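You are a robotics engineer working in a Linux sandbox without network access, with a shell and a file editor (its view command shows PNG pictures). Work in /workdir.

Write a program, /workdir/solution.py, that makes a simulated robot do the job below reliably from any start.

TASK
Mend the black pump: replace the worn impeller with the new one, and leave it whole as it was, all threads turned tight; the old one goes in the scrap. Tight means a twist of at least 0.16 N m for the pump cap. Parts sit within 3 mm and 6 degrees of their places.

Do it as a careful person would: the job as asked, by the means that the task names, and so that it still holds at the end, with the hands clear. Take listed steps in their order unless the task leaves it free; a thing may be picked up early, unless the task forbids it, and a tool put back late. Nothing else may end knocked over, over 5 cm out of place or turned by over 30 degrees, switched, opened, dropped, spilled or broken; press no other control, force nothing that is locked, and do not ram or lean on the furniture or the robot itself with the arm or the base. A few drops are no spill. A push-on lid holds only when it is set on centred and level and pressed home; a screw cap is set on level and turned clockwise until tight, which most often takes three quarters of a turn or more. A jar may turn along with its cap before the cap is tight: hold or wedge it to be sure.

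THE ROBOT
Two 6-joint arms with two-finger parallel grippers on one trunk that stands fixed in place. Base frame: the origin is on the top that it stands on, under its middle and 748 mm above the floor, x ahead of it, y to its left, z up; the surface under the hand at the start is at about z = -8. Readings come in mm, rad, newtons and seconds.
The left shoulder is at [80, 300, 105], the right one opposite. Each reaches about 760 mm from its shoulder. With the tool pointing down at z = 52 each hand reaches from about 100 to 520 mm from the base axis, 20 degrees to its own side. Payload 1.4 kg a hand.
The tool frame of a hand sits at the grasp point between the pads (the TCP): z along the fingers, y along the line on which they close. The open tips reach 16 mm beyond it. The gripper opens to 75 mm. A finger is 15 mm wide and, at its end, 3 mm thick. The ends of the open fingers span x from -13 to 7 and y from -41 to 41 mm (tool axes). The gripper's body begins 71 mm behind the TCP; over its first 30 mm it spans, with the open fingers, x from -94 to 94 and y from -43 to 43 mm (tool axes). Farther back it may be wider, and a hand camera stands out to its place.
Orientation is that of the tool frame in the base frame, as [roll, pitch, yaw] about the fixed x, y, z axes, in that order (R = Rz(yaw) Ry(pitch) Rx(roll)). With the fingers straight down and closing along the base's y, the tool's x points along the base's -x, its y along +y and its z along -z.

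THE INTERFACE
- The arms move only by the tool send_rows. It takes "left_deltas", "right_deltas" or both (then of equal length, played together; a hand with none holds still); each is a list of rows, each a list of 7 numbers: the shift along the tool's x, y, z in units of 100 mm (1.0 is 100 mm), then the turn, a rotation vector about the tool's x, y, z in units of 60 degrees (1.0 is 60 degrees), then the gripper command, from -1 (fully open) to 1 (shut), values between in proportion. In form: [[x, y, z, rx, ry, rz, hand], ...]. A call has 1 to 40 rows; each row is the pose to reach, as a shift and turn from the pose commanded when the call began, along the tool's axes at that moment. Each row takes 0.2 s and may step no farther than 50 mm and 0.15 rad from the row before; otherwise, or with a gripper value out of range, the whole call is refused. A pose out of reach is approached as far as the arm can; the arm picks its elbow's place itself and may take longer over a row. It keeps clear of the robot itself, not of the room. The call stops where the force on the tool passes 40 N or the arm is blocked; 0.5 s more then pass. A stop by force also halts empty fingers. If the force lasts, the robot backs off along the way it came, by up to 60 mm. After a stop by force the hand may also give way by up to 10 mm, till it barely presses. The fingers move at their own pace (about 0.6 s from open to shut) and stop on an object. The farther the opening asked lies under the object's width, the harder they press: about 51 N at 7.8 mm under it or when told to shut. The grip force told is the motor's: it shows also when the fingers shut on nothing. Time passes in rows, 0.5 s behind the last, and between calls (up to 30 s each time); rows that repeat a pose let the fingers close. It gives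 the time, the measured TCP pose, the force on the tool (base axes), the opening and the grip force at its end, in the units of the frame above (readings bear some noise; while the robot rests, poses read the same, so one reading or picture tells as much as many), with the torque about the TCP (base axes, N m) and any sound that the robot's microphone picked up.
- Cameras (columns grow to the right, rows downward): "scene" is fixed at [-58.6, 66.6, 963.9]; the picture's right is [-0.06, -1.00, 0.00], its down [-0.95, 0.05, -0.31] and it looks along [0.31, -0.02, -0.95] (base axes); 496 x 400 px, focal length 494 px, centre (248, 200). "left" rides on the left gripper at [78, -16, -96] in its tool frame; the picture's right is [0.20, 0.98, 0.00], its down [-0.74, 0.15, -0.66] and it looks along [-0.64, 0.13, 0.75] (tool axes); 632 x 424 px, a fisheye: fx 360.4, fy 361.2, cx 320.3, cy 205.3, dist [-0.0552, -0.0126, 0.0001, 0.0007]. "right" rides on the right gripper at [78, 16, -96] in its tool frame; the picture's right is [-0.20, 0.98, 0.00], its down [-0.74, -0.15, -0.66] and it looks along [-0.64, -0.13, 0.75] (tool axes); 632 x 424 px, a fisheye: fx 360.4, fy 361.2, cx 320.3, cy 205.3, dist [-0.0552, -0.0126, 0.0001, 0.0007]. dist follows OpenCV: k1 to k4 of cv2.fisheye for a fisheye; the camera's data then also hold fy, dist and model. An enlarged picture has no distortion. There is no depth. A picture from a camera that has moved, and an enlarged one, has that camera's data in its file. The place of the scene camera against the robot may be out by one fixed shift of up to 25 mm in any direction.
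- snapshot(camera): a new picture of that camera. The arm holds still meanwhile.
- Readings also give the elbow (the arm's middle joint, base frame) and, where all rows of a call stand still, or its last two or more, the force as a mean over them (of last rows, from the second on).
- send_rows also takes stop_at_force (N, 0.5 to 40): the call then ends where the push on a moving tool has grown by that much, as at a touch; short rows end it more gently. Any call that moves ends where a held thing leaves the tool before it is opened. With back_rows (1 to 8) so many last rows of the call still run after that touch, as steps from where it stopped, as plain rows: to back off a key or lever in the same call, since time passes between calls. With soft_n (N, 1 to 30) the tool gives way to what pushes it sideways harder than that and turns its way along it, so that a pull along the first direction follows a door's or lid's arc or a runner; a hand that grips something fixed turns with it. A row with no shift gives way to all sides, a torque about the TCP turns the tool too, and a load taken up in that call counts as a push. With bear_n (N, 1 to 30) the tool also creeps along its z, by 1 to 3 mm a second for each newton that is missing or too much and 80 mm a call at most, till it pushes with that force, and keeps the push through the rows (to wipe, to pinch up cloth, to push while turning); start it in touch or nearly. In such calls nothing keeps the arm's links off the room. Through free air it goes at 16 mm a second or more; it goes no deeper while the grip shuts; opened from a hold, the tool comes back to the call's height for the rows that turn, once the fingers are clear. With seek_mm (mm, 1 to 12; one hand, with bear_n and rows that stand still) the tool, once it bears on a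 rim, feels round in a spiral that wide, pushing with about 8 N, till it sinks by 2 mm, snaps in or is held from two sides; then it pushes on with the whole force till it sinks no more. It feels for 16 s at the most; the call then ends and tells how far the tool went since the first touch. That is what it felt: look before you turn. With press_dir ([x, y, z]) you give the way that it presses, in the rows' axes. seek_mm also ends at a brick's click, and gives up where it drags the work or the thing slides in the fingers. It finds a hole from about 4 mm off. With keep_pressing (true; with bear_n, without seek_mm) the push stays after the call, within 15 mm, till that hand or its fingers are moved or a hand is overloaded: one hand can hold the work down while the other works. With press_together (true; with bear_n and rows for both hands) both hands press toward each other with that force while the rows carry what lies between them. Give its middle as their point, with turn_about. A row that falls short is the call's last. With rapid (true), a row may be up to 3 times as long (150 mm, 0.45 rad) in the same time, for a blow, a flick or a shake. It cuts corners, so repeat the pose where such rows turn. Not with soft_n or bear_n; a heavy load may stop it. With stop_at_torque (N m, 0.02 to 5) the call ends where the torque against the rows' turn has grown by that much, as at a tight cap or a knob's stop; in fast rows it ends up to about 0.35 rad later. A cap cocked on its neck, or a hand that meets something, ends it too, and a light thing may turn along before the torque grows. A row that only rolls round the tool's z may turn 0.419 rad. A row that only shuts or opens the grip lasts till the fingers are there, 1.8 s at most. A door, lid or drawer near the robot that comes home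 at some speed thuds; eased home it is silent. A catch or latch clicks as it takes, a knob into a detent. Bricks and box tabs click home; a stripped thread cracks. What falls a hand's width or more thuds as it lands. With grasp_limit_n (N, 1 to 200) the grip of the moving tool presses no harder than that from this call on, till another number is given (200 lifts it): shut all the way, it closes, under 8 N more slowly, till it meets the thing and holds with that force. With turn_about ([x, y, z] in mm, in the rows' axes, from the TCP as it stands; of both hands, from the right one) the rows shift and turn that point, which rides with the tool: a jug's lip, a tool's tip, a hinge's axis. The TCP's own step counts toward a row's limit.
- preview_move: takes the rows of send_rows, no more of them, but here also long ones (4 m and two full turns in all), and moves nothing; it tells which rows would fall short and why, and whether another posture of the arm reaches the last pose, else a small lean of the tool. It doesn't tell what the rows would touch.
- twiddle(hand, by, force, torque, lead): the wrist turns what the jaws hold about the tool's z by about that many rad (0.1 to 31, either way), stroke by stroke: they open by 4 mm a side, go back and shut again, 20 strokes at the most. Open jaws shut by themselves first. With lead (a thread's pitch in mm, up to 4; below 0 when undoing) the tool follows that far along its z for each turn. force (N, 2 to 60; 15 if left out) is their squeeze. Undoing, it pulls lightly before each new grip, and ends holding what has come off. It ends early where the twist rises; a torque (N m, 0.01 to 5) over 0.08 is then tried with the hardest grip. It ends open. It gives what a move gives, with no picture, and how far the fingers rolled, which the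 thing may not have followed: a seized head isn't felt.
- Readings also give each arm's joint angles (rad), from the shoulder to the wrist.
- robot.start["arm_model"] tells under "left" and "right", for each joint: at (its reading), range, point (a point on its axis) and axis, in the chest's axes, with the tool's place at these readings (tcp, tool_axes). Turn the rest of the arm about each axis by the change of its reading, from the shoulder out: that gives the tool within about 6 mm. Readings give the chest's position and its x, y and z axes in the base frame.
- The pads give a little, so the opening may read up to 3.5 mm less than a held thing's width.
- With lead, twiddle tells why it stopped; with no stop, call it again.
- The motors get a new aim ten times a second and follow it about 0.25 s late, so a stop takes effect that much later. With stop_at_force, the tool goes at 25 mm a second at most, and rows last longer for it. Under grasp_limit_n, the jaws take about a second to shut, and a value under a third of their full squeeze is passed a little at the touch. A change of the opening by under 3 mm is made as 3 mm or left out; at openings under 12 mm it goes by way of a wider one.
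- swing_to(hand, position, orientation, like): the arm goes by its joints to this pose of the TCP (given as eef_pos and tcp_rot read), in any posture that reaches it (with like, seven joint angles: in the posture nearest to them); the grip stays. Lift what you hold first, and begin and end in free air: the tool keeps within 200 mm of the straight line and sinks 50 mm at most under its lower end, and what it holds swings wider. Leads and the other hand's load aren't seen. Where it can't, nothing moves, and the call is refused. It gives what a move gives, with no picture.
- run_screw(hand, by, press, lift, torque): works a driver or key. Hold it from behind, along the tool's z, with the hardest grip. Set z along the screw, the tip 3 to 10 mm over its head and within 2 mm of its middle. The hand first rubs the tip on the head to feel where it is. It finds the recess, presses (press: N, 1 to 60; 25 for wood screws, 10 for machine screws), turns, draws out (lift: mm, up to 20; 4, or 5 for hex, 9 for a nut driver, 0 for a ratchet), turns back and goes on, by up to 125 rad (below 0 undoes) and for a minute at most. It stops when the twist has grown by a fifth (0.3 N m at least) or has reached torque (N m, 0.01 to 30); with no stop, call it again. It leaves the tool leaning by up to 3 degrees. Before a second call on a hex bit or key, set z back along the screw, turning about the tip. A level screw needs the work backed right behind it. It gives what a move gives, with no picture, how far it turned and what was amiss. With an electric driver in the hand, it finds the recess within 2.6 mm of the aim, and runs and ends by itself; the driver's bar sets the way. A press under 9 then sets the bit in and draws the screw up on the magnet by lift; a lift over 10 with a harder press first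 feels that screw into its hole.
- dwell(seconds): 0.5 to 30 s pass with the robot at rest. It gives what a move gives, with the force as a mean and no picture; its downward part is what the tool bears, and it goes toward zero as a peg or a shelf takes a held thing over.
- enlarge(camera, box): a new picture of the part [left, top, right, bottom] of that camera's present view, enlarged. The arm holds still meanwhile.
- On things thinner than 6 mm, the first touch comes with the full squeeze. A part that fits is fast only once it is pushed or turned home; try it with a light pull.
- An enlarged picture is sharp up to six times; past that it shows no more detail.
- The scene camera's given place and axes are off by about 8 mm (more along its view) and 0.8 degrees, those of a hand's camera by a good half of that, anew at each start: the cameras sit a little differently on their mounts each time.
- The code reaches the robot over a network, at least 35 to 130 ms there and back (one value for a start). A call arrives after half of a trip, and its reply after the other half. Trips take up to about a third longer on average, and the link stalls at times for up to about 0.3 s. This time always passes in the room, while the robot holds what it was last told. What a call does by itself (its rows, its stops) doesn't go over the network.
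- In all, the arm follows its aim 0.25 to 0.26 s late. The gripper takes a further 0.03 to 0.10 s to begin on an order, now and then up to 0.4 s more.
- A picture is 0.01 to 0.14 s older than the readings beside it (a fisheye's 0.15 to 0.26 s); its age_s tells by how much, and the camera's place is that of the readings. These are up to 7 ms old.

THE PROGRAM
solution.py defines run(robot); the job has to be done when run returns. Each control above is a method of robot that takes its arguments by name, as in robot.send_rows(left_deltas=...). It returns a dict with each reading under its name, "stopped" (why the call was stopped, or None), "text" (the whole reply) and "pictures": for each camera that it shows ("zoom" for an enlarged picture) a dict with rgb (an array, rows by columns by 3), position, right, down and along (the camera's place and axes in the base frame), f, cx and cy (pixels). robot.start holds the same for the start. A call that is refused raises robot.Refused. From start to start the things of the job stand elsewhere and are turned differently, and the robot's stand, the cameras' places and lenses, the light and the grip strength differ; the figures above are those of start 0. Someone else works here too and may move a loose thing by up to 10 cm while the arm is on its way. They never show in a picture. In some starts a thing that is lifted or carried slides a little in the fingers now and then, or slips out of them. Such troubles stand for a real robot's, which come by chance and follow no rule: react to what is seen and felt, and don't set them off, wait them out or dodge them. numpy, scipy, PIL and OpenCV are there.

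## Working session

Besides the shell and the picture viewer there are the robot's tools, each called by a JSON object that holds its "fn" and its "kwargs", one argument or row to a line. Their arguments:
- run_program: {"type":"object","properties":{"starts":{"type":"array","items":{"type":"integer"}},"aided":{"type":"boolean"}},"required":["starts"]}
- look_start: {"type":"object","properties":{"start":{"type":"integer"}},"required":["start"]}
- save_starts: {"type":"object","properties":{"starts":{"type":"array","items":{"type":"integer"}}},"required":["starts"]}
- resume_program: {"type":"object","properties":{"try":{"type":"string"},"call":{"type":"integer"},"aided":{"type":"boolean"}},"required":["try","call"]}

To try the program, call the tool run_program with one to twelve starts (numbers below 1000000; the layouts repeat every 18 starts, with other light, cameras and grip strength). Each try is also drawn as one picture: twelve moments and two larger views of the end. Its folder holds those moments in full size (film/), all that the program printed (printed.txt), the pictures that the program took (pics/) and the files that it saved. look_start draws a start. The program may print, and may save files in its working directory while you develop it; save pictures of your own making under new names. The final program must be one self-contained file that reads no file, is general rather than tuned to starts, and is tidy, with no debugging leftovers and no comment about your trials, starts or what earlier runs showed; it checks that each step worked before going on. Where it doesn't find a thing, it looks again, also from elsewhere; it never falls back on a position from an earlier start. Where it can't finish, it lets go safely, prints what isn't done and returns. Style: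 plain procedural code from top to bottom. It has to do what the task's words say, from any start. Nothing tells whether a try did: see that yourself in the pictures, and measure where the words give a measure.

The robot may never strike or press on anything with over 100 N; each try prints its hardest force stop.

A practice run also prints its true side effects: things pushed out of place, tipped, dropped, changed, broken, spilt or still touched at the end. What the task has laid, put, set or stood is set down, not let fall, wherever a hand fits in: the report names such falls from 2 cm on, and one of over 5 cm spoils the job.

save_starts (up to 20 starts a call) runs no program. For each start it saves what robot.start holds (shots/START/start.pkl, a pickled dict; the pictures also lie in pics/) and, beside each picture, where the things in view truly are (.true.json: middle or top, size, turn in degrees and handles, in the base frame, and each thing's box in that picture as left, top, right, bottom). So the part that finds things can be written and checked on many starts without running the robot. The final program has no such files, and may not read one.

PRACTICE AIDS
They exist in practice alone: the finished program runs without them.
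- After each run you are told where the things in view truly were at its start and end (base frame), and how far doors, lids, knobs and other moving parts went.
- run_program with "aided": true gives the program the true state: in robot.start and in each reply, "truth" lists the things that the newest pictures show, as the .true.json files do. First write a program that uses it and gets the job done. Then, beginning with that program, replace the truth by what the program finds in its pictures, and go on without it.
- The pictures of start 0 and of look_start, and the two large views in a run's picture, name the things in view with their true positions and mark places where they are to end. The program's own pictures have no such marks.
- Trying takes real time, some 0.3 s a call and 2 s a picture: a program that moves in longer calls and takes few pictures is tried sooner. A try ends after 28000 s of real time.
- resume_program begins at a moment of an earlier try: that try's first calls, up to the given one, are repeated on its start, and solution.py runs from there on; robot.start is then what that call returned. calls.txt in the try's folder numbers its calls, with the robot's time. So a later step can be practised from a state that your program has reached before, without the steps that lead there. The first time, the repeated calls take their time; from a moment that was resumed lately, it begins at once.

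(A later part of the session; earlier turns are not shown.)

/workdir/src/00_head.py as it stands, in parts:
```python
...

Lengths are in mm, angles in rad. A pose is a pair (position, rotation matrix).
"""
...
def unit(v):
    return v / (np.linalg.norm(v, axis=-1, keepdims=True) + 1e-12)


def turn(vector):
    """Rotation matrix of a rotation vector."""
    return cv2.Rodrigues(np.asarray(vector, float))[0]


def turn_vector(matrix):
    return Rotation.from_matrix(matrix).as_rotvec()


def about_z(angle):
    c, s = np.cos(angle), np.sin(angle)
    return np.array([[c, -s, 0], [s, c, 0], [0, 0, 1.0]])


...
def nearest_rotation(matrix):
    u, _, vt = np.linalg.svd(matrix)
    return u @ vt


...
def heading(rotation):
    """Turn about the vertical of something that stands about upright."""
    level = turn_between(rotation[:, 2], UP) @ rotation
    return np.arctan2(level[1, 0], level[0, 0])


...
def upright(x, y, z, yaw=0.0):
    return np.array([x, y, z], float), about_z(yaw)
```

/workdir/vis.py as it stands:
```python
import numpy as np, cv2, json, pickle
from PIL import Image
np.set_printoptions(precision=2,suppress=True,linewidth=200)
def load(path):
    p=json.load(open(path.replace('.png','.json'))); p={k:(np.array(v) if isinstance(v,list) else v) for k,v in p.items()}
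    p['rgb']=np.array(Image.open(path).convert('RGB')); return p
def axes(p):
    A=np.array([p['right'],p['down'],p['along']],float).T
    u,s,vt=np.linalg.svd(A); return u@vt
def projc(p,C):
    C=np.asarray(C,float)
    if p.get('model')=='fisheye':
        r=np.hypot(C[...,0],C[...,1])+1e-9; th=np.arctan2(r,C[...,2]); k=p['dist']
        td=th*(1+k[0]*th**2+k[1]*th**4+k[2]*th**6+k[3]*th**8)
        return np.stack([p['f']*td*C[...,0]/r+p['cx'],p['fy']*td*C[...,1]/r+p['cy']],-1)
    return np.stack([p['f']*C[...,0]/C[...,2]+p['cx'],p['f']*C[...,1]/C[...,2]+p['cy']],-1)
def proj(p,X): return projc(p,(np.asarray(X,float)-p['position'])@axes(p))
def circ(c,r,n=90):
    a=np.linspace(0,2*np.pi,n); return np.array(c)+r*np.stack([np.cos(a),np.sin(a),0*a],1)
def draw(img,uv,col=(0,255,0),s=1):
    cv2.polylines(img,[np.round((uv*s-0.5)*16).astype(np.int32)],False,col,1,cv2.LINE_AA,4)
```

{"fn": "run_program", "kwargs": {
  "starts": [0,2,3,6,8,13],
  "aided": true
}}

```text
start 0: the program ran to its end; ended at 58 s after 53 calls; force stops 0; side effects: none; picture: runs/011_start0/film.png
truly, at the start (base frame, mm): new impeller middle [253.0, -163.0, 4.0], turned 133.0 degrees; pump cap middle [287.0, 86.0, 86.0], turned -56.0 degrees; scrap tray top [191.0, 251.0, -4.0], turned -117.0 degrees; scrap middle [191.0, 251.0, 5.0], turned -117.0 degrees; leaflet middle [571.0, 74.0, 125.0], turned -102.0 degrees
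truly, at the end (base frame, mm): new impeller middle [253.0, -163.0, 4.0], turned 133.0 degrees; pump cap middle [287.0, 86.0, 86.0], turned -56.0 degrees; scrap tray top [191.0, 251.0, -4.0], turned -117.0 degrees; scrap middle [191.0, 251.0, 5.0], turned -117.0 degrees; leaflet middle [571.0, 74.0, 125.0], turned -102.0 degrees
back     t=2 p=[289.7 295.4 172.5] z=[ 1.4 -0.1] yaw=-0.9 F=[3.0, 0.8, 3.8] Tz=0.01 gap=75.0 
hover    t=4 p=[285.6  84.4 136.6] z=[-0.2 -0.1] yaw=-43.9 F=[-2.7, 3.4, -1.8] Tz=0.0 gap=75.0 
settled  t=8 p=[285.7  86.4 136.7] z=[-0.1  0.3] yaw=-43.7 F=[0.1, 0.0, -2.3] Tz=0.02 gap=75.0 
hover    t=11 p=[286.1  85.6 136.4] z=[-0.4  0. ] yaw=7.1 F=[3.4, -3.3, 2.5] Tz=-0.07 gap=75.0 
settled  t=15 p=[287.6  85.5 138.1] z=[-0.   0.1] yaw=8.3 F=[1.5, -0.5, -2.0] Tz=0.06 gap=75.0 
hover    t=18 p=[288.   87.8 137.1] z=[-0.4 -0. ] yaw=59.8 F=[3.2, -3.1, 2.2] Tz=-0.05 gap=75.0 
settled  t=20 p=[286.3  86.3 137.8] z=[0.1 0.1] yaw=59.7 F=[-4.4, 2.8, -2.7] Tz=0.02 gap=75.0 
hover    t=24 p=[285.1  84.2 138.9] z=[-0.1 -0.3] yaw=-13.5 F=[-4.9, 4.0, -1.7] Tz=0.05 gap=75.0 
settled  t=26 p=[286.9  85.4 138.5] z=[ 0.1 -0.1] yaw=-15.2 F=[-0.4, 1.0, 1.7] Tz=-0.05 gap=75.0 
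hover    t=30 p=[286.5  85.8 136.4] z=[-0.2  0.3] yaw=-94.1 F=[3.8, -4.0, 0.0] Tz=0.07 gap=75.0 
settled  t=34 p=[285.5  85.  136.9] z=[-0.2  0. ] yaw=-95.3 F=[0.8, 1.1, 2.2] Tz=-0.02 gap=75.0 
hover    t=37 p=[286.5  87.  137.8] z=[-0.1  0.1] yaw=-145.9 F=[3.0, -2.8, 1.9] Tz=0.08 gap=75.0 
settled  t=39 p=[287.3  85.4 137.9] z=[0.2 0.1] yaw=-146.9 F=[1.2, 0.2, 2.2] Tz=-0.04 gap=75.0 
hover    t=42 p=[288.3  86.2 138.6] z=[-0.  -0.2] yaw=-67.5 F=[-4.6, 3.9, -3.4] Tz=-0.06 gap=75.0 
settled  t=44 p=[286.7  86.5 137.7] z=[-0.2  0. ] yaw=-65.9 F=[-0.5, -0.8, 2.4] Tz=-0.06 gap=75.0

start 2: the program ran to its end; ended at 55 s after 51 calls; force stops 0; side effects: none; picture: runs/011_start2/film.png
truly, at the start (base frame, mm): new impeller middle [234.0, -67.0, 12.0], turned 45.0 degrees; pump cap middle [298.0, -185.0, 95.0], turned 134.0 degrees; scrap tray top [112.0, -120.0, 4.0], turned -26.0 degrees; leaflet middle [583.0, -73.0, 133.0], turned -52.0 degrees; scrap middle [112.0, -120.0, 12.0], turned -26.0 degrees
truly, at the end (base frame, mm): new impeller middle [234.0, -67.0, 12.0], turned 45.0 degrees; pump cap middle [298.0, -185.0, 95.0], turned 134.0 degrees; scrap tray top [112.0, -120.0, 4.0], turned -26.0 degrees; scrap middle [112.0, -120.0, 12.0], turned -26.0 degrees; leaflet middle [583.0, -73.0, 133.0], turned -52.0 degrees
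back     t=2 p=[ 288.7 -296.5  171.2] z=[0.6 0. ] yaw=1.0 F=[3.3, 0.1, 3.0] Tz=-0.05 gap=75.0 
hover    t=4 p=[ 297.9 -182.9  145.5] z=[-0.1 -0.2] yaw=26.0 F=[-4.0, -3.2, -2.6] Tz=0.02 gap=75.0 
settled  t=7 p=[ 298.4 -184.5  145.8] z=[0.1 0. ] yaw=25.8 F=[4.8, 0.6, 1.6] Tz=0.07 gap=75.0 
hover    t=10 p=[ 297.5 -185.3  144.6] z=[0.2 0.3] yaw=76.5 F=[3.5, 1.7, 2.3] Tz=-0.06 gap=75.0 
settled  t=12 p=[ 298.2 -185.4  145.9] z=[-0.2 -0.1] yaw=77.5 F=[-3.9, -2.2, -3.7] Tz=0.07 gap=75.0 
hover    t=14 p=[ 297.5 -185.9  146.5] z=[0.2 0.1] yaw=128.0 F=[3.8, 1.5, 1.9] Tz=-0.04 gap=75.0 
settled  t=16 p=[ 297.9 -185.4  145.9] z=[-0.1 -0.2] yaw=129.2 F=[0.4, -1.0, -2.7] Tz=0.03 gap=75.0 
hover    t=20 p=[ 297.5 -186.9  146.4] z=[-0.3 -0. ] yaw=55.6 F=[-4.9, -1.1, -2.4] Tz=0.07 gap=75.0 
settled  t=24 p=[ 297.5 -184.   145.3] z=[-0.2 -0.1] yaw=54.3 F=[1.4, 0.5, 1.1] Tz=-0.03 gap=75.0 
hover    t=28 p=[ 298.9 -185.5  145. ] z=[ 0.2 -0. ] yaw=-25.0 F=[4.6, 2.0, 2.4] Tz=0.04 gap=75.0 
settled  t=29 p=[ 298.4 -185.2  146.6] z=[-0. -0.] yaw=-26.5 F=[-1.1, 0.2, -3.6] Tz=0.04 gap=75.0 
hover    t=32 p=[ 297.8 -185.2  146.6] z=[0.4 0.1] yaw=-76.7 F=[2.5, 2.4, 1.1] Tz=0.04 gap=75.0 
settled  t=34 p=[ 298.5 -185.   146.5] z=[-0.1 -0. ] yaw=-77.8 F=[-0.2, 0.3, -3.0] Tz=-0.06 gap=75.0 
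hover    t=37 p=[ 296.8 -182.6  145.9] z=[-0.3 -0.1] yaw=1.7 F=[-4.0, -2.6, -2.6] Tz=-0.07 gap=75.0 
settled  t=42 p=[ 298.5 -185.8  146.4] z=[0.1 0. ] yaw=2.9 F=[4.2, 2.8, 2.3] Tz=0.06 gap=75.0

start 3: the program ran to its end; ended at 62 s after 61 calls; force stops 0; side effects: none; picture: runs/011_start3/film.png
truly, at the start (base frame, mm): new impeller middle [511.0, -306.0, 3.0], turned 14.0 degrees; pump cap middle [402.0, -195.0, 84.0], turned -40.0 degrees; scrap tray top [232.0, -121.0, -5.0], turned -22.0 degrees; scrap middle [232.0, -121.0, 3.0], turned -22.0 degrees; leaflet middle [476.0, -28.0, 124.0], turned -44.0 degrees
truly, at the end (base frame, mm): new impeller middle [511.0, -306.0, 3.0], turned 14.0 degrees; pump cap middle [402.0, -195.0, 84.0], turned -40.0 degrees; scrap tray top [232.0, -121.0, -5.0], turned -22.0 degrees; leaflet middle [476.0, -28.0, 124.0], turned -44.0 degrees; scrap middle [232.0, -121.0, 3.0], turned -22.0 degrees
back     t=2 p=[ 288.5 -295.9  170.2] z=[ 0.9 -0.1] yaw=1.2 F=[2.9, -1.2, 2.0] Tz=-0.03 gap=75.1 
hover    t=4 p=[ 405.1 -191.   137.9] z=[2.2 0.9] yaw=16.9 F=[-7.2, -2.9, -3.3] Tz=0.04 gap=75.1 
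settled  t=8 p=[ 401.2 -196.7  134.5] z=[0.5 0.2] yaw=16.8 F=[4.6, 1.1, 2.4] Tz=0.07 gap=75.1 
hover    t=11 p=[ 401.4 -194.4  132.7] z=[-0.6 -0.4] yaw=67.8 F=[6.3, 1.1, 2.6] Tz=-0.07 gap=75.1 
settled  t=14 p=[ 401.8 -194.5  136.9] z=[-0.1 -0.1] yaw=69.0 F=[0.6, 0.0, -2.2] Tz=0.03 gap=75.1 
hover    t=17 p=[ 400.7 -194.4  135.7] z=[-0.3 -0.2] yaw=119.4 F=[5.1, 1.7, 2.1] Tz=-0.05 gap=75.1 
settled  t=21 p=[ 402.4 -196.8  136.8] z=[-0.2 -0.1] yaw=120.3 F=[-0.2, 0.1, -2.0] Tz=-0.01 gap=75.1 
hover    t=25 p=[ 402.2 -195.   140.1] z=[1.3 0.7] yaw=47.3 F=[-7.7, -1.1, -3.9] Tz=0.05 gap=75.1 
settled  t=29 p=[ 402.1 -195.1  136.6] z=[1.1 0.2] yaw=45.8 F=[0.7, 1.5, 1.6] Tz=-0.04 gap=75.1 
hover    t=33 p=[ 400.5 -195.9  134.5] z=[-0.9 -0.2] yaw=-33.6 F=[5.7, 1.9, 1.8] Tz=0.06 gap=75.1 
settled  t=37 p=[ 401.7 -195.6  134.9] z=[-0.4 -0.1] yaw=-34.7 F=[0.6, 0.5, -2.5] Tz=-0.03 gap=75.1 
hover    t=40 p=[ 401.8 -194.5  135.9] z=[-0.2 -0. ] yaw=-85.3 F=[6.6, 2.2, 1.1] Tz=0.04 gap=75.1 
settled  t=42 p=[ 401.7 -195.   136.3] z=[-0.1 -0. ] yaw=-86.4 F=[-0.6, 1.3, -1.6] Tz=-0.03 gap=75.1 
hover    t=45 p=[ 402.6 -193.5  140.1] z=[1.8 0.6] yaw=-7.2 F=[-6.7, -2.8, -2.4] Tz=-0.05 gap=75.1 
settled  t=50 p=[ 400.1 -194.2  136.1] z=[0.7 0.3] yaw=-5.5 F=[1.3, 0.0, 2.4] Tz=-0.05 gap=75.1

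start 6: the program ran to its end; ended at 44 s after 45 calls; force stops 0; side effects: none; picture: runs/011_start6/film.png
truly, at the start (base frame, mm): new impeller middle [349.0, -457.0, 11.0], turned 100.0 degrees; pump cap middle [246.0, -289.0, 93.0], turned -88.0 degrees; scrap tray top [121.0, -136.0, 3.0], turned -94.0 degrees; leaflet middle [525.0, -250.0, 132.0], turned -91.0 degrees; scrap middle [121.0, -136.0, 12.0], turned -94.0 degrees; enamel mug middle [574.0, 603.0, 39.0], turned -48.0 degrees
truly, at the end (base frame, mm): new impeller middle [349.0, -457.0, 11.0], turned 100.0 degrees; pump cap middle [246.0, -289.0, 93.0], turned -88.0 degrees; scrap tray top [121.0, -136.0, 3.0], turned -94.0 degrees; scrap middle [121.0, -136.0, 12.0], turned -94.0 degrees; leaflet middle [525.0, -250.0, 132.0], turned -91.0 degrees; enamel mug middle [574.0, 603.0, 39.0], turned -48.0 degrees
back     t=2 p=[ 289.2 -296.5  171.4] z=[1.4 0.1] yaw=0.8 F=[3.9, -1.2, 2.3] Tz=-0.04 gap=75.0 
hover    t=3 p=[ 244.4 -289.8  145.4] z=[-0.6 -0.2] yaw=3.7 F=[2.5, -1.0, 1.6] Tz=-0.04 gap=75.0 
settled  t=4 p=[ 246.4 -288.7  145. ] z=[0.1 0. ] yaw=3.5 F=[3.9, -0.6, 2.0] Tz=0.05 gap=75.0 
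hover    t=6 p=[ 245.9 -288.3  145. ] z=[0.3 0.3] yaw=54.3 F=[4.1, -0.3, 2.4] Tz=-0.08 gap=75.0 
settled  t=6 p=[ 245.9 -288.3  145. ] z=[0.3 0.3] yaw=54.3 F=[4.1, -0.3, 2.4] Tz=-0.08 gap=75.0 
hover    t=9 p=[ 246.2 -289.7  144.9] z=[0.4 0.1] yaw=105.6 F=[2.6, -0.6, 1.8] Tz=-0.03 gap=75.0 
settled  t=12 p=[ 246.2 -288.6  145.6] z=[0.5 0.1] yaw=106.8 F=[-0.1, -0.6, -1.9] Tz=0.01 gap=75.0 
hover    t=16 p=[ 246.4 -290.9  143.3] z=[-0.6 -0.3] yaw=33.5 F=[-4.0, 0.5, -3.0] Tz=0.08 gap=75.0 
settled  t=17 p=[ 246.6 -289.   145.1] z=[-0.   0.1] yaw=31.7 F=[-3.5, 1.4, -2.3] Tz=0.05 gap=75.0 
hover    t=21 p=[ 244.7 -289.2  145.3] z=[ 0.3 -0.2] yaw=-47.3 F=[3.2, 0.6, 1.2] Tz=0.07 gap=75.0 
settled  t=22 p=[ 246.2 -288.7  145. ] z=[ 0.1 -0. ] yaw=-48.7 F=[-0.9, 1.4, -2.1] Tz=-0.06 gap=75.0 
hover    t=25 p=[ 246.2 -288.1  146.3] z=[0.5 0.2] yaw=-99.3 F=[3.4, 0.0, 2.1] Tz=0.05 gap=75.0 
settled  t=28 p=[ 245.3 -289.   144.8] z=[ 0.3 -0.1] yaw=-99.8 F=[0.2, 0.0, -2.4] Tz=-0.03 gap=75.0 
hover    t=32 p=[ 246.3 -288.   142.4] z=[-1.  -0.1] yaw=-20.5 F=[-4.3, -1.1, -2.6] Tz=-0.06 gap=75.0 
settled  t=33 p=[ 245.7 -289.3  144.7] z=[-0.2 -0.1] yaw=-19.0 F=[-2.9, -1.0, -1.7] Tz=0.04 gap=75.0

start 8: the program ran to its end; ended at 56 s after 55 calls; force stops 0; side effects: none; picture: runs/011_start8/film.png
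truly, at the start (base frame, mm): new impeller middle [242.0, -56.0, 8.0], turned 75.0 degrees; pump cap middle [281.0, 121.0, 89.0], turned -130.0 degrees; scrap tray top [441.0, 334.0, 0.0], turned -156.0 degrees; scrap middle [441.0, 334.0, 8.0], turned -156.0 degrees; leaflet middle [529.0, -59.0, 128.0], turned -120.0 degrees
truly, at the end (base frame, mm): new impeller middle [242.0, -56.0, 8.0], turned 75.0 degrees; pump cap middle [281.0, 121.0, 89.0], turned -130.0 degrees; scrap tray top [441.0, 334.0, 0.0], turned -156.0 degrees; scrap middle [441.0, 334.0, 8.0], turned -156.0 degrees; leaflet middle [529.0, -59.0, 128.0], turned -120.0 degrees
back     t=2 p=[288.9 295.6 170.3] z=[1.5 0.1] yaw=-1.1 F=[2.5, 0.6, 3.2] Tz=0.05 gap=75.1 
hover    t=4 p=[278.7 119.8 140. ] z=[-0.4  0.2] yaw=-40.7 F=[-3.8, 2.6, -3.3] Tz=-0.07 gap=75.1 
settled  t=8 p=[280.8 121.3 141.4] z=[-0. -0.] yaw=-38.7 F=[-0.9, 1.2, -2.1] Tz=0.07 gap=75.1 
hover    t=11 p=[281.4 122.7 142.2] z=[-0.   0.1] yaw=12.1 F=[4.0, -3.5, 2.6] Tz=-0.08 gap=75.1 
settled  t=13 p=[280.4 121.1 142.2] z=[-0.1  0.1] yaw=12.5 F=[3.7, -1.3, 1.0] Tz=0.04 gap=75.1 
hover    t=16 p=[280.  121.2 141.5] z=[-0.3  0.2] yaw=63.3 F=[3.6, -3.0, 1.8] Tz=-0.05 gap=75.1 
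settled  t=17 p=[280.9 121.2 141.5] z=[ 0.2 -0.1] yaw=64.6 F=[2.8, -2.8, 2.7] Tz=-0.04 gap=75.1 
hover    t=20 p=[280.  119.4 141.4] z=[-0.1 -0.1] yaw=-9.2 F=[-2.8, 3.3, -2.9] Tz=0.02 gap=75.1 
settled  t=24 p=[282.4 121.6 141.6] z=[-0.1  0.2] yaw=-10.4 F=[3.0, -3.8, 2.6] Tz=-0.01 gap=75.1 
hover    t=28 p=[279.6 120.2 140.9] z=[-0.3  0.1] yaw=-89.8 F=[3.4, -2.3, 1.8] Tz=0.05 gap=75.1 
settled  t=32 p=[281.7 121.9 141.6] z=[-0.  0.] yaw=-90.6 F=[-1.6, 1.3, -0.9] Tz=-0.02 gap=75.1 
hover    t=35 p=[281.5 120.3 143.1] z=[ 0.2 -0. ] yaw=-141.8 F=[3.6, -2.1, 2.2] Tz=0.06 gap=75.1 
settled  t=36 p=[281.3 121.5 142.3] z=[-0.1 -0.1] yaw=-142.8 F=[1.7, -3.9, 2.3] Tz=0.02 gap=75.1 
hover    t=39 p=[281.2 122.4 142.5] z=[0. 0.] yaw=-63.4 F=[-5.3, 4.3, -3.8] Tz=-0.04 gap=75.1 
settled  t=43 p=[280.7 120.1 143.1] z=[0. 0.] yaw=-62.0 F=[0.0, 1.2, -2.1] Tz=0.04 gap=75.1

start 13: the program ran to its end; ended at 61 s after 59 calls; force stops 0; side effects: none; picture: runs/011_start13/film.png
truly, at the start (base frame, mm): new impeller middle [225.0, -121.0, 3.0], turned 110.0 degrees; pump cap middle [298.0, 73.0, 86.0], turned 128.0 degrees; scrap tray top [263.0, 357.0, -5.0], turned -77.0 degrees; leaflet middle [516.0, 184.0, 124.0], turned -105.0 degrees; scrap middle [263.0, 357.0, 4.0], turned -77.0 degrees
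truly, at the end (base frame, mm): new impeller middle [225.0, -121.0, 3.0], turned 110.0 degrees; pump cap middle [298.0, 73.0, 86.0], turned 128.0 degrees; scrap tray top [263.0, 357.0, -5.0], turned -77.0 degrees; scrap middle [263.0, 357.0, 4.0], turned -77.0 degrees; leaflet middle [516.0, 184.0, 124.0], turned -105.0 degrees
back     t=2 p=[288.7 293.4 173.1] z=[ 1.2 -0.1] yaw=-1.3 F=[3.0, 0.6, 2.5] Tz=0.04 gap=75.0 
hover    t=4 p=[295.3  71.4 135. ] z=[-0.3  0.2] yaw=-44.9 F=[-5.1, 3.8, -3.3] Tz=-0.05 gap=75.0 
settled  t=7 p=[297.3  73.2 136.7] z=[-0.1  0.1] yaw=-43.3 F=[1.7, -0.3, -0.8] Tz=0.01 gap=75.0 
hover    t=9 p=[301.2  75.5 134.6] z=[-0.2  0.4] yaw=7.7 F=[4.3, -4.4, 1.8] Tz=-0.06 gap=75.0 
settled  t=14 p=[296.9  73.4 137.7] z=[0.1 0.1] yaw=8.0 F=[-2.6, 1.5, -2.9] Tz=0.07 gap=75.0 
hover    t=16 p=[298.3  75.2 135.9] z=[-0.3  0.2] yaw=58.8 F=[3.3, -3.3, 1.8] Tz=-0.07 gap=75.0 
settled  t=21 p=[296.1  73.2 135.4] z=[-0.3  0.2] yaw=59.6 F=[-2.6, 2.5, -2.8] Tz=0.06 gap=75.0 
hover    t=24 p=[296.5  71.5 137.2] z=[-0.  0.] yaw=-14.1 F=[-3.9, 4.4, -2.0] Tz=0.03 gap=75.0 
settled  t=29 p=[297.5  72.5 136.8] z=[-0.1 -0.1] yaw=-15.4 F=[-0.7, 1.5, -1.5] Tz=0.08 gap=75.0 
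hover    t=32 p=[298.3  72.3 135. ] z=[ 0.1 -0. ] yaw=-94.4 F=[5.1, -4.6, 3.5] Tz=0.02 gap=75.0 
settled  t=36 p=[298.2  73.  136.1] z=[-0.2  0.1] yaw=-95.1 F=[4.0, -4.4, 2.1] Tz=0.04 gap=75.0 
hover    t=39 p=[297.1  71.4 138. ] z=[0.  0.1] yaw=-146.7 F=[2.7, -3.5, 2.7] Tz=0.03 gap=75.0 
settled  t=40 p=[298.4  73.1 137.2] z=[-0.1 -0.1] yaw=-147.0 F=[2.2, -4.5, 2.8] Tz=0.05 gap=75.0 
hover    t=44 p=[298.2  75.  136.6] z=[0.  0.1] yaw=-67.6 F=[-4.1, 3.9, -2.5] Tz=-0.07 gap=75.0 
settled  t=48 p=[296.8  73.3 136. ] z=[-0.3  0.2] yaw=-66.7 F=[-3.2, 3.3, -2.2] Tz=0.03 gap=75.0
```

```bash
cd /workdir; cat > t.py <<'E'
from vis import *
L=pickle.load(open('runs/011_start0/log.pkl','rb'))
p=L[-1]['pic']; p2=load('runs/008_start0/pics/189_zoom.png')
a=np.radians(-96); R=np.array([[np.cos(a),-np.sin(a),0],[np.sin(a),np.cos(a),0],[0,0,1]])
def ortho(p,z,s=4):
    x,y=np.meshgrid(np.arange(-95,85,1/s),np.arange(80,-70,-1/s))
    X=np.stack([x,y,x*0+z],-1)@R.T+[287,86,-8]
    uv=proj(p,X).astype('f4')-0.5
    im=cv2.remap(p['rgb'],uv[...,0],uv[...,1],cv2.INTER_CUBIC); im=((im/255.)**0.7*255).astype('u1')
    for g in range(-90,81,10):
        cv2.line(im,((g+95)*s,0),((g+95)*s,8),(0,0,255),1); cv2.putText(im,str(g),((g+95)*s-10,20),0,0.35,(0,0,255))
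        cv2.line(im,(0,(80-g)*s),(8,(80-g)*s),(0,0,255),1); cv2.putText(im,str(g),(10,(80-g)*s+4),0,0.35,(0,0,255))
        for k in range(-70,81,10): cv2.circle(im,((g+95)*s,(80-k)*s),1,(255,0,0),-1)
    return im
Image.fromarray(np.hstack([ortho(p,3),ortho(p2,83)])).save('pics/m.png')
ims=[pickle.load(open(f'runs/011_start{s}/log.pkl','rb'))[-1]['pic']['rgb'] for s in (3,6,13)]
Image.fromarray(np.hstack([((i[:400,:496]/255.)**0.7*255).astype('u1') if i.shape[:2]>=(400,496) else cv2.resize(i,(496,400)) for i in [cv2.resize(i,(496,400)) for i in ims]])).save('pics/m2.png')
E
python3 t.py
```

```text
(no output)
```

View /workdir/pics/m.png

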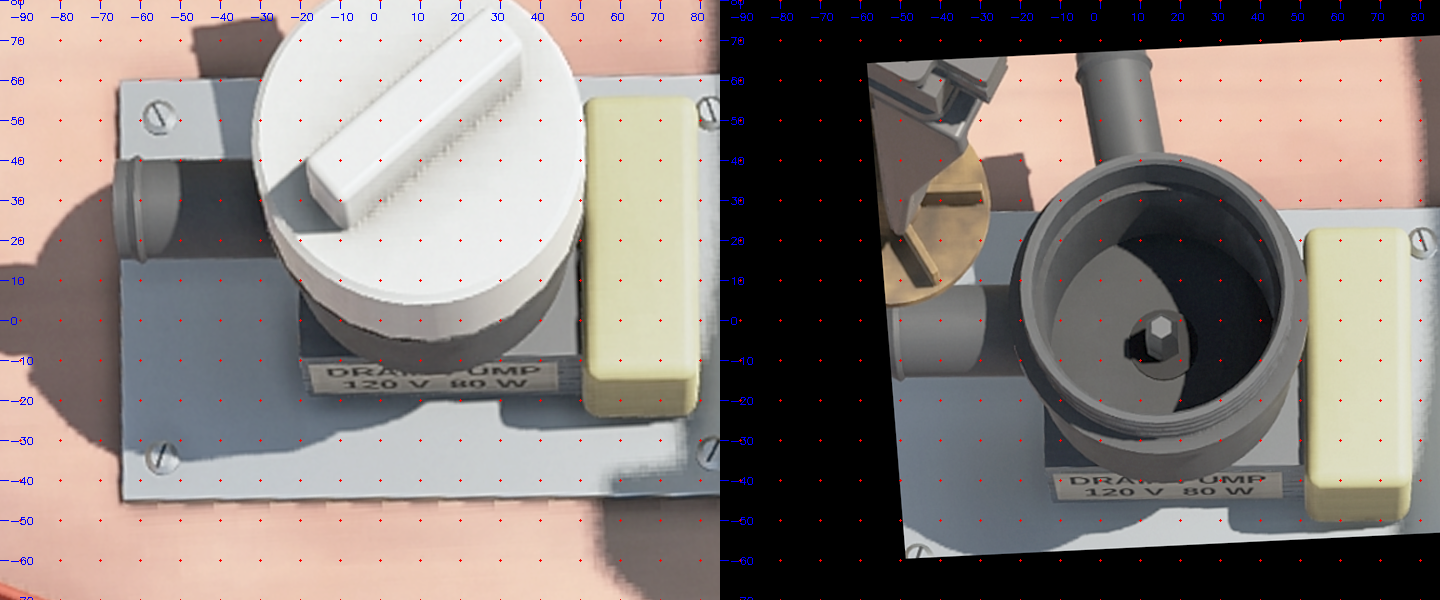

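View /workdir/pics/m2.png

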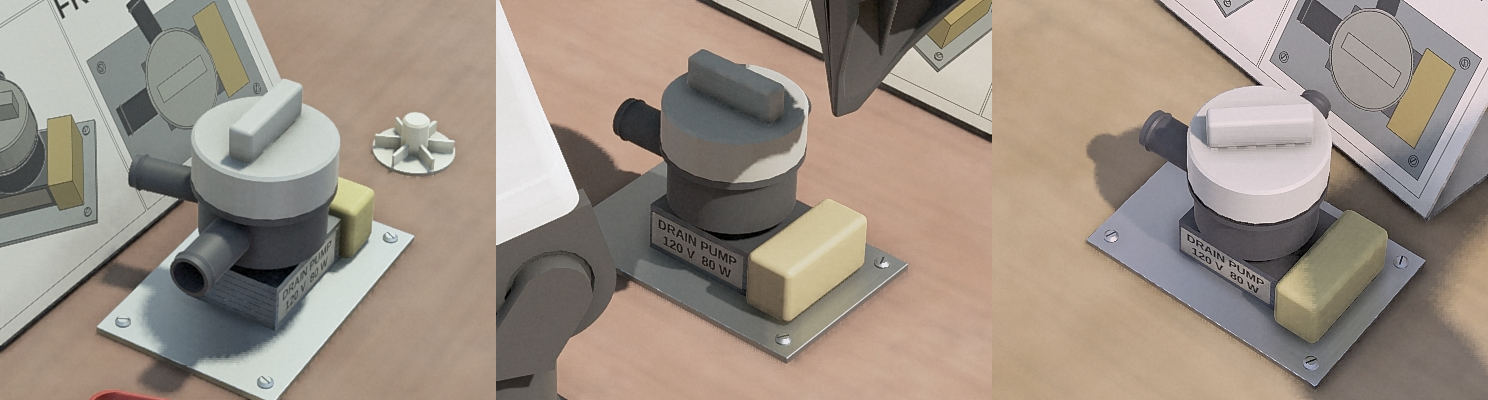

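```bash
cd /workdir; cat > src/20_camera.py <<'E'
# ---------------------------------------------------------------- pictures

def make_view(picture, shift=np.zeros(3)):
    """A picture with its camera's pose and a colour scale on which edges count alike in sun and shade."""
    axes = nearest_rotation(np.array([picture["right"], picture["down"], picture["along"]], float).T)
    rgb = picture["rgb"].astype(np.float32)
    return SimpleNamespace(
        pose=(np.array(picture["position"], float) + shift, axes), rgb=rgb, tone=np.log(rgb + 22),
        focal=np.array([picture["f"], picture.get("fy", picture["f"])]),
        centre=np.array([picture["cx"], picture["cy"]]) - 0.5,
        fisheye=picture["dist"] if picture.get("model") == "fisheye" else None,
        size=np.array(rgb.shape[1::-1]), blocked=np.zeros(rgb.shape[:2], np.uint8), fields={})


def project(view, points):
    """Pixels of points; those behind the camera land far outside the picture."""
    local = (points - view.pose[0]) @ view.pose[1]
    if view.fisheye is None:
        plane = local[..., :2] / np.maximum(local[..., 2:], 1e-2)
    else:
        radius = np.linalg.norm(local[..., :2], axis=-1, keepdims=True) + 1e-9
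        angle = np.minimum(np.arctan2(radius, local[..., 2:]), 1.45)
        plane = local[..., :2] / radius * angle * np.polyval([*view.fisheye[::-1], 1.0], angle ** 2)
    return plane * view.focal + view.centre


def sample(image, pixels):
    """Interpolated values of an image at an array of pixels; zero outside."""
    flat = pixels.reshape(-1, 2).astype(np.float32)
    padded = np.pad(flat, ((0, -len(flat) % 512), (0, 0))).reshape(-1, 512, 2)
    values = cv2.remap(image, padded, None, cv2.INTER_LINEAR)
    return values.reshape(-1, *image.shape[2:])[:len(flat)].reshape(*pixels.shape[:-1], *image.shape[2:])


def in_sight(view, pixels):
    inside = np.all((pixels > 3) & (pixels < view.size - 4), axis=-1)
    return inside & (sample(view.blocked, pixels) == 0)


def pixels_per_mm(view, point):
    return view.focal[0] / np.linalg.norm(point - view.pose[0])


def edge_field(view, blur):
    """Per pixel, the edge direction as (cos, sin) of twice its angle, so that clutter averages to zero."""
    blur = max(0.5, round(blur * 2) / 2)
    if blur not in view.fields:
        smooth = cv2.GaussianBlur(view.tone, (0, 0), 0.7 + 0.15 * blur)
        gx, gy = cv2.Sobel(smooth, -1, 1, 0) / 8, cv2.Sobel(smooth, -1, 0, 1) / 8
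        xx, yy, xy = (gx * gx).mean(2), (gy * gy).mean(2), (gx * gy).mean(2)
        floor = (0.03 / (1 + 0.15 * blur)) ** 2 + 3 * np.median(xx + yy)
        field = np.dstack([xx - yy, 2 * xy]) / (xx + yy + floor)[..., None]
        view.fields[blur] = cv2.GaussianBlur(field, (0, 0), blur) * np.float32(np.hypot(1, blur / 1.6))
    return view.fields[blur]


E
cat > src/30_shapes.py <<'E'
# ---------------------------------------------------------------- shapes
# A shape holds edge samples, round rods whose outline depends on the viewpoint, and solids that hide them.
# An edge sample is: point, tangent, the normals of its two faces, its rounding, its weight.

def new_shape():
    return SimpleNamespace(edges=np.zeros((0, 14)), rods=[], solids=[])


def add_edges(shape, points, tangents, face_a, face_b, rounding=0.0, weight=1.0):
    ones = np.ones((len(points), 1))
    parts = [points, tangents * ones, face_a * ones, face_b * ones, rounding * ones, weight * ones]
    shape.edges = np.vstack([shape.edges, np.hstack(parts)])


def spaced(a, b, spacing, count=None):
    a, b = np.array(a, float), np.array(b, float)
    count = count or max(2, round(np.linalg.norm(b - a) / spacing))
    return a + (b - a) * ((np.arange(count) + 0.5) / count)[:, None]


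def add_line(shape, a, b, face_a, face_b, spacing=3.0, rounding=0.0, weight=1.0):
    add_edges(shape, spaced(a, b, spacing), unit(np.subtract(b, a)), face_a, face_b, rounding, weight)


def add_ring(shape, radius, level, facing=1, axis=2, centre=(0, 0, 0), weight=1.0, spacing=2.5, hole=False):
    """The circle where a cylinder's wall meets an end face that looks along (1) or against (-1) the axis."""
    count = max(12, round(radius) * round(2 * np.pi / spacing))
    angle = (np.arange(count)[:, None] + 0.5) * 2 * np.pi / count
    u, v, w = np.roll(np.eye(3), 2 - axis, axis=0)
    radial = np.cos(angle) * u + np.sin(angle) * v
    points = np.array(centre) + level * w + radius * radial
    add_edges(shape, points, np.cross(w, radial), facing * w, -radial if hole else radial, 0.0, weight)


def add_cylinder(shape, radius, low, high, axis=2, centre=(0, 0, 0), bore=0.0, weight=1.0):
    along = np.eye(3)[axis]
    shape.rods.append((spaced(centre + low * along, centre + high * along, 2.5), along, radius, weight))
    shape.solids.append(("tube", axis, np.array(centre, float), low + 0.3, high - 0.3, radius - 0.3, bore and bore + 0.3))


def add_box(shape, low, high, rounding=0.0, weight=1.0, yaw=0.0, spacing=3.0):
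    low, high, frame = np.array(low, float), np.array(high, float), about_z(yaw)
    middle, half = (low + high) / 2, (high - low) / 2 - rounding
    for axis in range(3):
        i, j = (axis + 1) % 3, (axis + 2) % 3
        for sign_i, sign_j in ((1, 1), (1, -1), (-1, 1), (-1, -1)):
            a, b = sign_i * frame[:, i], sign_j * frame[:, j]
            point, span = frame @ middle + a * half[i] + b * half[j], frame[:, axis] * half[axis]
            add_line(shape, point - span, point + span, a, b, spacing, rounding, weight)
    shrink = 0.3 + 0.35 * rounding
    shape.solids.append(("box", frame, low + shrink, high - shrink))


def slab_span(start, step, low, high):
    step = np.where(np.abs(step) < 1e-9, 1e-9, step)
    a, b = (low - start) / step, (high - start) / step
    return np.minimum(a, b), np.maximum(a, b)


def circle_span(start, step, radius):
    a, b = (step * step).sum(1) + 1e-9, (start * step).sum(1)
    root = np.sqrt(np.maximum(b * b - a * ((start * start).sum(1) - radius ** 2), 0))
    return (-b - root) / a, (-b + root) / a


def hidden(solids, points, eye):
    """Which points a solid hides from the eye."""
    result = np.zeros(len(points), bool)
    for kind, *solid in solids:
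        if kind == "box":
            frame, low, high = solid
            enter, leave = slab_span(points @ frame, (eye - points) @ frame, low, high)
            result |= np.maximum(enter.max(1), 0) < np.minimum(leave.min(1), 1)
            continue
        axis, centre, low, high, radius, bore = solid
        start, step, across = points - centre, eye - points, [i for i in range(3) if i != axis]
        enter, leave = slab_span(start[:, axis], step[:, axis], low, high)
        outer = circle_span(start[:, across], step[:, across], radius)
        inner = circle_span(start[:, across], step[:, across], bore)
        enter, leave = np.maximum(np.maximum(enter, outer[0]), 0), np.minimum(np.minimum(leave, outer[1]), 1)
        result |= (enter < leave) & ((enter < inner[0]) | (leave > inner[1]))
    return result


def outline(shape, eye):
    """Points, tangents and weights of the edges of a shape that show from an eye given in its own frame."""
    point, tangent, a, b = (shape.edges[:, k:k + 3] for k in (0, 3, 6, 9))
    rounding, weight = shape.edges[:, 12:13], shape.edges[:, 13]
    sight = unit(eye - point)
    front_a, front_b = (a * sight).sum(1) > 0.03, (b * sight).sum(1) > 0.03
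    crease, bisector, grazing = front_a & front_b, unit(a + b), unit(np.cross(tangent, sight))
    grazing *= np.sign((grazing * bisector).sum(1, keepdims=True))
    points = [point + rounding * np.where(crease[:, None], bisector, grazing)]
    tangents = [tangent]
    weights = [weight * (front_a | front_b) * np.where(crease, np.where(rounding[:, 0] > 1, 0.0, 0.7), 1.0)]
    for centres, along, radius, rod_weight in shape.rods:
        offset = (eye - centres[0]) - (eye - centres[0]) @ along * along
        cosine = min(1.0, radius / np.linalg.norm(offset))
        for side in (1, -1):
            points.append(centres + radius * (cosine * unit(offset) + side * np.sqrt(1 - cosine ** 2) * np.cross(along, unit(offset))))
            tangents.append(np.tile(along, (len(centres), 1)))
            weights.append(np.full(len(centres), rod_weight))
    points, tangents, weights = np.vstack(points), np.vstack(tangents), np.concatenate(weights)
    weights = weights * ~hidden(shape.solids, points, eye)
    return points, tangents, weights


E
cat > src/40_fit.py <<'E'
# ---------------------------------------------------------------- fitting shapes to pictures

def seen_edges(view, shape, pose, others=()):
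    """Visible edge samples of a shape at a pose, in the base frame; others are (shape, pose) pairs in the way."""
    points, tangents, weights = outline(shape, (view.pose[0] - pose[0]) @ pose[1])
    points, tangents = points @ pose[1].T + pose[0], tangents @ pose[1].T
    keep = (weights > 0) & in_sight(view, project(view, points))
    for other, (origin, axes) in others:
        keep &= ~hidden(other.solids, (points - origin) @ axes, (view.pose[0] - origin) @ axes)
    return points[keep], tangents[keep], weights[keep]


def pixels_and_normals(view, points, tangents):
    pixels = project(view, points)
    along = unit(project(view, points + tangents) - pixels)
    return pixels, along[..., ::-1] * [1, -1]


def edge_agreement(view, points, tangents, blur):
    """How well the picture shows an edge of the right direction at each sample."""
    pixels, normals = pixels_and_normals(view, points, tangents)
    field = sample(edge_field(view, blur), pixels)
    nx, ny = normals[..., 0], normals[..., 1]
    return field[..., 0] * (nx * nx - ny * ny) + field[..., 1] * 2 * nx * ny


def edge_candidates(view, pixels, normals, reach):
    """Offsets and strengths of the steps in colour across each edge sample."""
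    offsets = np.arange(-reach - 2, reach + 3, dtype=float)
    along = normals[:, ::-1] * [1, -1]
    grid = (pixels[:, None, None] + offsets[:, None, None] * normals[:, None, None]
            + np.arange(-3.0, 3.1, 1.5)[:, None] * along[:, None, None])
    profile = sample(view.tone, np.clip(grid, 0, view.size - 1)).mean(2)
    slope = np.sqrt(((profile[:, 2:] - profile[:, :-2]) ** 2).mean(2)) / 2
    left, middle, right = slope[:, :-2], slope[:, 1:-1], slope[:, 2:]
    peak = (middle > left) & (middle >= right)
    exact = offsets[2:-2] + peak * 0.5 * (right - left) / np.maximum(2 * middle - left - right, 1e-6)
    floor = 0.014 + 2 * np.percentile(slope, 30)
    return exact, peak * middle ** 2 / (middle ** 2 + floor ** 2) * (0.6 + 0.4 * np.minimum(middle / 0.15, 1))


def fit(view, shape, pose, reach=4.0, others=(), slack=(10.0, 10.0, 10.0, 0.06, 0.06, 0.3), prior=None):
    """Refines the pose of a shape; returns it with the share of its visible edges that the picture confirms.

    reach is how far off (mm) an edge may be at first; slack is how far the pose may stray from the prior one.
    """
    prior = prior or pose
    scale = pixels_per_mm(view, pose[0])
    width, finest, share = reach * scale / 2, max(0.7, 0.22 * scale), 0.0
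    for width in [*np.geomspace(max(width, finest), finest, 6), finest]:
        points, tangents, weights = seen_edges(view, shape, pose, others)
        if len(points) < 12:
            return pose, 0.0
        pixels, normals = pixels_and_normals(view, points, tangents)
        offsets, strengths = edge_candidates(view, pixels, normals, int(2.5 * width + 2))
        slope = np.stack([((project(view, points + 0.1 * e) - pixels) * normals).sum(1) * 10 for e in np.eye(3)], 1)
        jacobian = np.hstack([slope, np.cross(points - pose[0], slope)])
        stiffness = 1 / np.array(slack) ** 2
        astray = np.r_[pose[0] - prior[0], turn_vector(pose[1] @ prior[1].T)]
        step = np.zeros(6)
        for _ in range(5):
            likely = strengths * np.exp(-0.5 * ((offsets - (jacobian @ step)[:, None]) / width) ** 2)
            total = likely.sum(1)
            target = (likely * offsets).sum(1) / (total + 1e-9)
            trust = weights * total / (total + 0.15) / (3 * width) ** 2
            step = np.linalg.solve(jacobian.T @ (jacobian * trust[:, None]) + np.diag(stiffness),
                                   jacobian.T @ (trust * target) - stiffness * astray)
        pose = pose[0] + step[:3], turn(step[3:]) @ pose[1]
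        near = strengths * np.exp(-0.5 * ((offsets - (jacobian @ step)[:, None]) / (1.5 * finest)) ** 2)
        share = (weights * near.max(1)).sum() / weights.sum()
    return pose, share


def grid_of(*axes):
    return np.stack(np.meshgrid(*axes, indexing="ij"), -1).reshape(-1, len(axes))


def steps(limit, step):
    count = int(np.ceil(limit / step))
    return np.arange(-count, count + 1) * step


def best_places(view, shape, pose, shifts, turns=(0.0,), others=(), blur=1.5, count=3, apart=4.0):
    """The poses among given shifts and turns about its own axis at which a shape best matches the picture."""
    blur *= pixels_per_mm(view, pose[0])
    found = []
    for angle in turns:
        rotation = pose[1] @ about_z(angle)
        points, tangents, weights = seen_edges(view, shape, (pose[0], rotation), others)
        if len(points) < 12:
            continue
        pick = slice(None, None, len(points) // 160 + 1)
        scores = edge_agreement(view, points[pick] + shifts[:, None], tangents[pick], blur) @ weights[pick]
        scores /= weights[pick].sum()
        found += [(scores[k], angle, shifts[k]) for k in np.argsort(-scores)[:20 * count]]
    kept = []
    for score, angle, shift in sorted(found, key=lambda entry: -entry[0]):
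        if len(kept) < count and all(np.linalg.norm(shift - s) + 30 * abs(angle - a) > apart for _, a, s in kept):
            kept.append((score, angle, shift))
    return [((pose[0] + shift, pose[1] @ about_z(angle)), score) for score, angle, shift in kept]


E
cat > devvis.py <<'E'
import pickle,glob,json,sys,time
from PIL import Image
def src(*names):
    for n in names: exec(compile(open(glob.glob(f'/workdir/src/{n}*.py')[0]).read(),glob.glob(f'/workdir/src/{n}*.py')[0],'exec'),globals())
src('00','10','20','30','40')
np.set_printoptions(precision=2,suppress=True,linewidth=200)
def overlay(view,items,s=1,gamma=0.7,text=''):
    im=((view.rgb/255.)**gamma*255).astype('u1')
    im[view.blocked>0]=(im[view.blocked>0]*0.7+np.array([0,0,60])).astype('u1')
    if s!=1: im=cv2.resize(im,None,fx=s,fy=s,interpolation=cv2.INTER_CUBIC)
    for k,(shape,pose,*o) in enumerate(items):
        P,T,W=seen_edges(view,shape,pose,o[0] if o else ())
        a=project(view,P-T*0.45); b=project(view,P+T*0.45)
        for u,v in zip(a,b): cv2.line(im,tuple(np.round(((u+.5)*s-.5)*16).astype(int)),tuple(np.round(((v+.5)*s-.5)*16).astype(int)),[(0,255,0),(255,0,255),(255,255,0),(0,255,255)][k%4],1,cv2.LINE_AA,4)
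    if text: cv2.putText(im,text,(3,14),0,0.5,(0,0,0),3); cv2.putText(im,text,(3,14),0,0.5,(255,255,0),1)
    return im
def sheet(ims,cols=3,out='pics/m.png',scale=1):
    if scale!=1: ims=[cv2.resize(i,None,fx=scale,fy=scale,interpolation=cv2.INTER_AREA) for i in ims]
    h=max(i.shape[0] for i in ims); w=max(i.shape[1] for i in ims)
    W=np.zeros((h*((len(ims)+cols-1)//cols),w*cols,3),'u1')
    for k,i in enumerate(ims): W[h*(k//cols):h*(k//cols)+i.shape[0],w*(k%cols):w*(k%cols)+i.shape[1]]=i
    Image.fromarray(W).save(out)
def load(path):
    p=json.load(open(path.replace('.png','.json'))); p={k:(np.array(v) if isinstance(v,list) else v) for k,v in p.items()}
    p['rgb']=np.array(Image.open(path).convert('RGB')); return p
def log(run): return pickle.load(open(f'/workdir/runs/{run}/log.pkl','rb'))
def tr(things,name):
    for t in things or []:
        if t['name']==name: return t
E
cat > mdl.py <<'E'
from devvis import *
D0=dict(px=78.,py=52.,pz=4.,mx=34.,my=27.,mz=28.,yx0=37.,yx1=65.,yy=35.,yz=34.,yr=3.,hr=32.,fr=36.,f0=66.,f1=72.,nr=33.5,nz=83.,br=31.,
        p1r=12.,p1z=56.,p1l=68.,p1b=9.,p2r=9.,p2z=56.,p2l=72.,p2y=0.,sx=69.,sy=43.,sr=4.,cr=37.,c0=73.,ch=24.,cc=1.,bl=27.,bw=6.,bh=43.,brr=2.)
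def pump(D,capped):
    d=SimpleNamespace(**D); s=new_shape()
    add_box(s,(-d.px,-d.py,0),(d.px,d.py,d.pz),spacing=3.9)
    add_box(s,(-d.mx,-d.my,d.pz),(d.mx,d.my,d.mz),weight=0.6,spacing=3.3)
    add_box(s,(d.yx0,-d.yy,d.pz),(d.yx1,d.yy,d.yz),rounding=d.yr,spacing=3.1)
    add_cylinder(s,d.hr,d.mz,d.f0,bore=28); add_ring(s,d.hr,d.mz,-1,weight=.5)
    add_cylinder(s,d.fr,d.f0,d.f1,bore=28); add_ring(s,d.fr,d.f0,-1); add_ring(s,d.fr,d.f1)
    add_cylinder(s,d.p1r,-d.p1l,-32,axis=0,centre=(0,0,d.p1z))
    add_cylinder(s,d.p2r,32,d.p2l,axis=1,centre=(d.p2y,0,d.p2z))
    add_ring(s,d.p1r,-d.p1l,-1,axis=0,centre=(0,0,d.p1z)); add_ring(s,d.p2r,d.p2l,1,axis=1,centre=(d.p2y,0,d.p2z))
    for i in (1,-1):
        for j in (1,-1): add_ring(s,d.sr,d.pz+0.5,centre=(i*d.sx,j*d.sy,0),weight=.5)
    if capped:
        add_cylinder(s,d.cr,d.c0,d.c0+d.ch-d.cc); add_ring(s,d.cr,d.c0,-1); add_ring(s,d.cr,d.c0+d.ch-d.cc)
    else:
        add_cylinder(s,d.nr,d.f1,d.nz,bore=d.br); add_ring(s,d.nr,d.nz); add_ring(s,d.br,d.nz,hole=True)
    return s
E
cat > t.py <<'E'
from mdl import *
ims=[];sh=pump(D0,True)
for s in (0,2,3,6,8,13):
    L=log(f'011_start{s}'); e=L[-1]; v=make_view(e['pic'])
    c=tr(e['truth'],'pump cap')['centre']; z=tr(L[0]['truth'],'pump cap')['foot_top_z'][0]-72.5
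    pose=upright(c[0],c[1],z)
    b=best_places(v,sh,pose,grid_of(steps(30,3),steps(30,3),[0]),steps(np.pi,0.07),count=2)
    p,sc=fit(v,sh,b[0][0],slack=(20,20,20,.02,.02,.3))
    print(s,[round(x[1],2) for x in b],p[0]-pose[0],np.degrees(heading(p[1])),sc)
    ims.append(overlay(v,[(sh,p)]))
sheet(ims)
E
python3 t.py
```

```text
0 [np.float64(0.92), np.float64(0.76)] [  2.43 -14.92  11.02] -95.59655745518765 0.6144646481130791
2 [np.float64(0.83), np.float64(0.69)] [ 2.   -4.54  4.  ] -44.34289112507154 0.6234508113938172
3 [np.float64(0.9), np.float64(0.8)] [-17.56  -4.37   5.73] -39.957110118589306 0.605448730780218
6 [np.float64(0.79), np.float64(0.77)] [-4.65  5.82 15.06] -87.37846468214697 0.5264032295980535
8 [np.float64(0.69), np.float64(0.67)] [ 22.15  -4.02 -11.99] -129.4753172354262 0.591036323404419
13 [np.float64(0.92), np.float64(0.74)] [12.23 -3.46 -8.41] -95.05899810098624 0.6011516907013881
```

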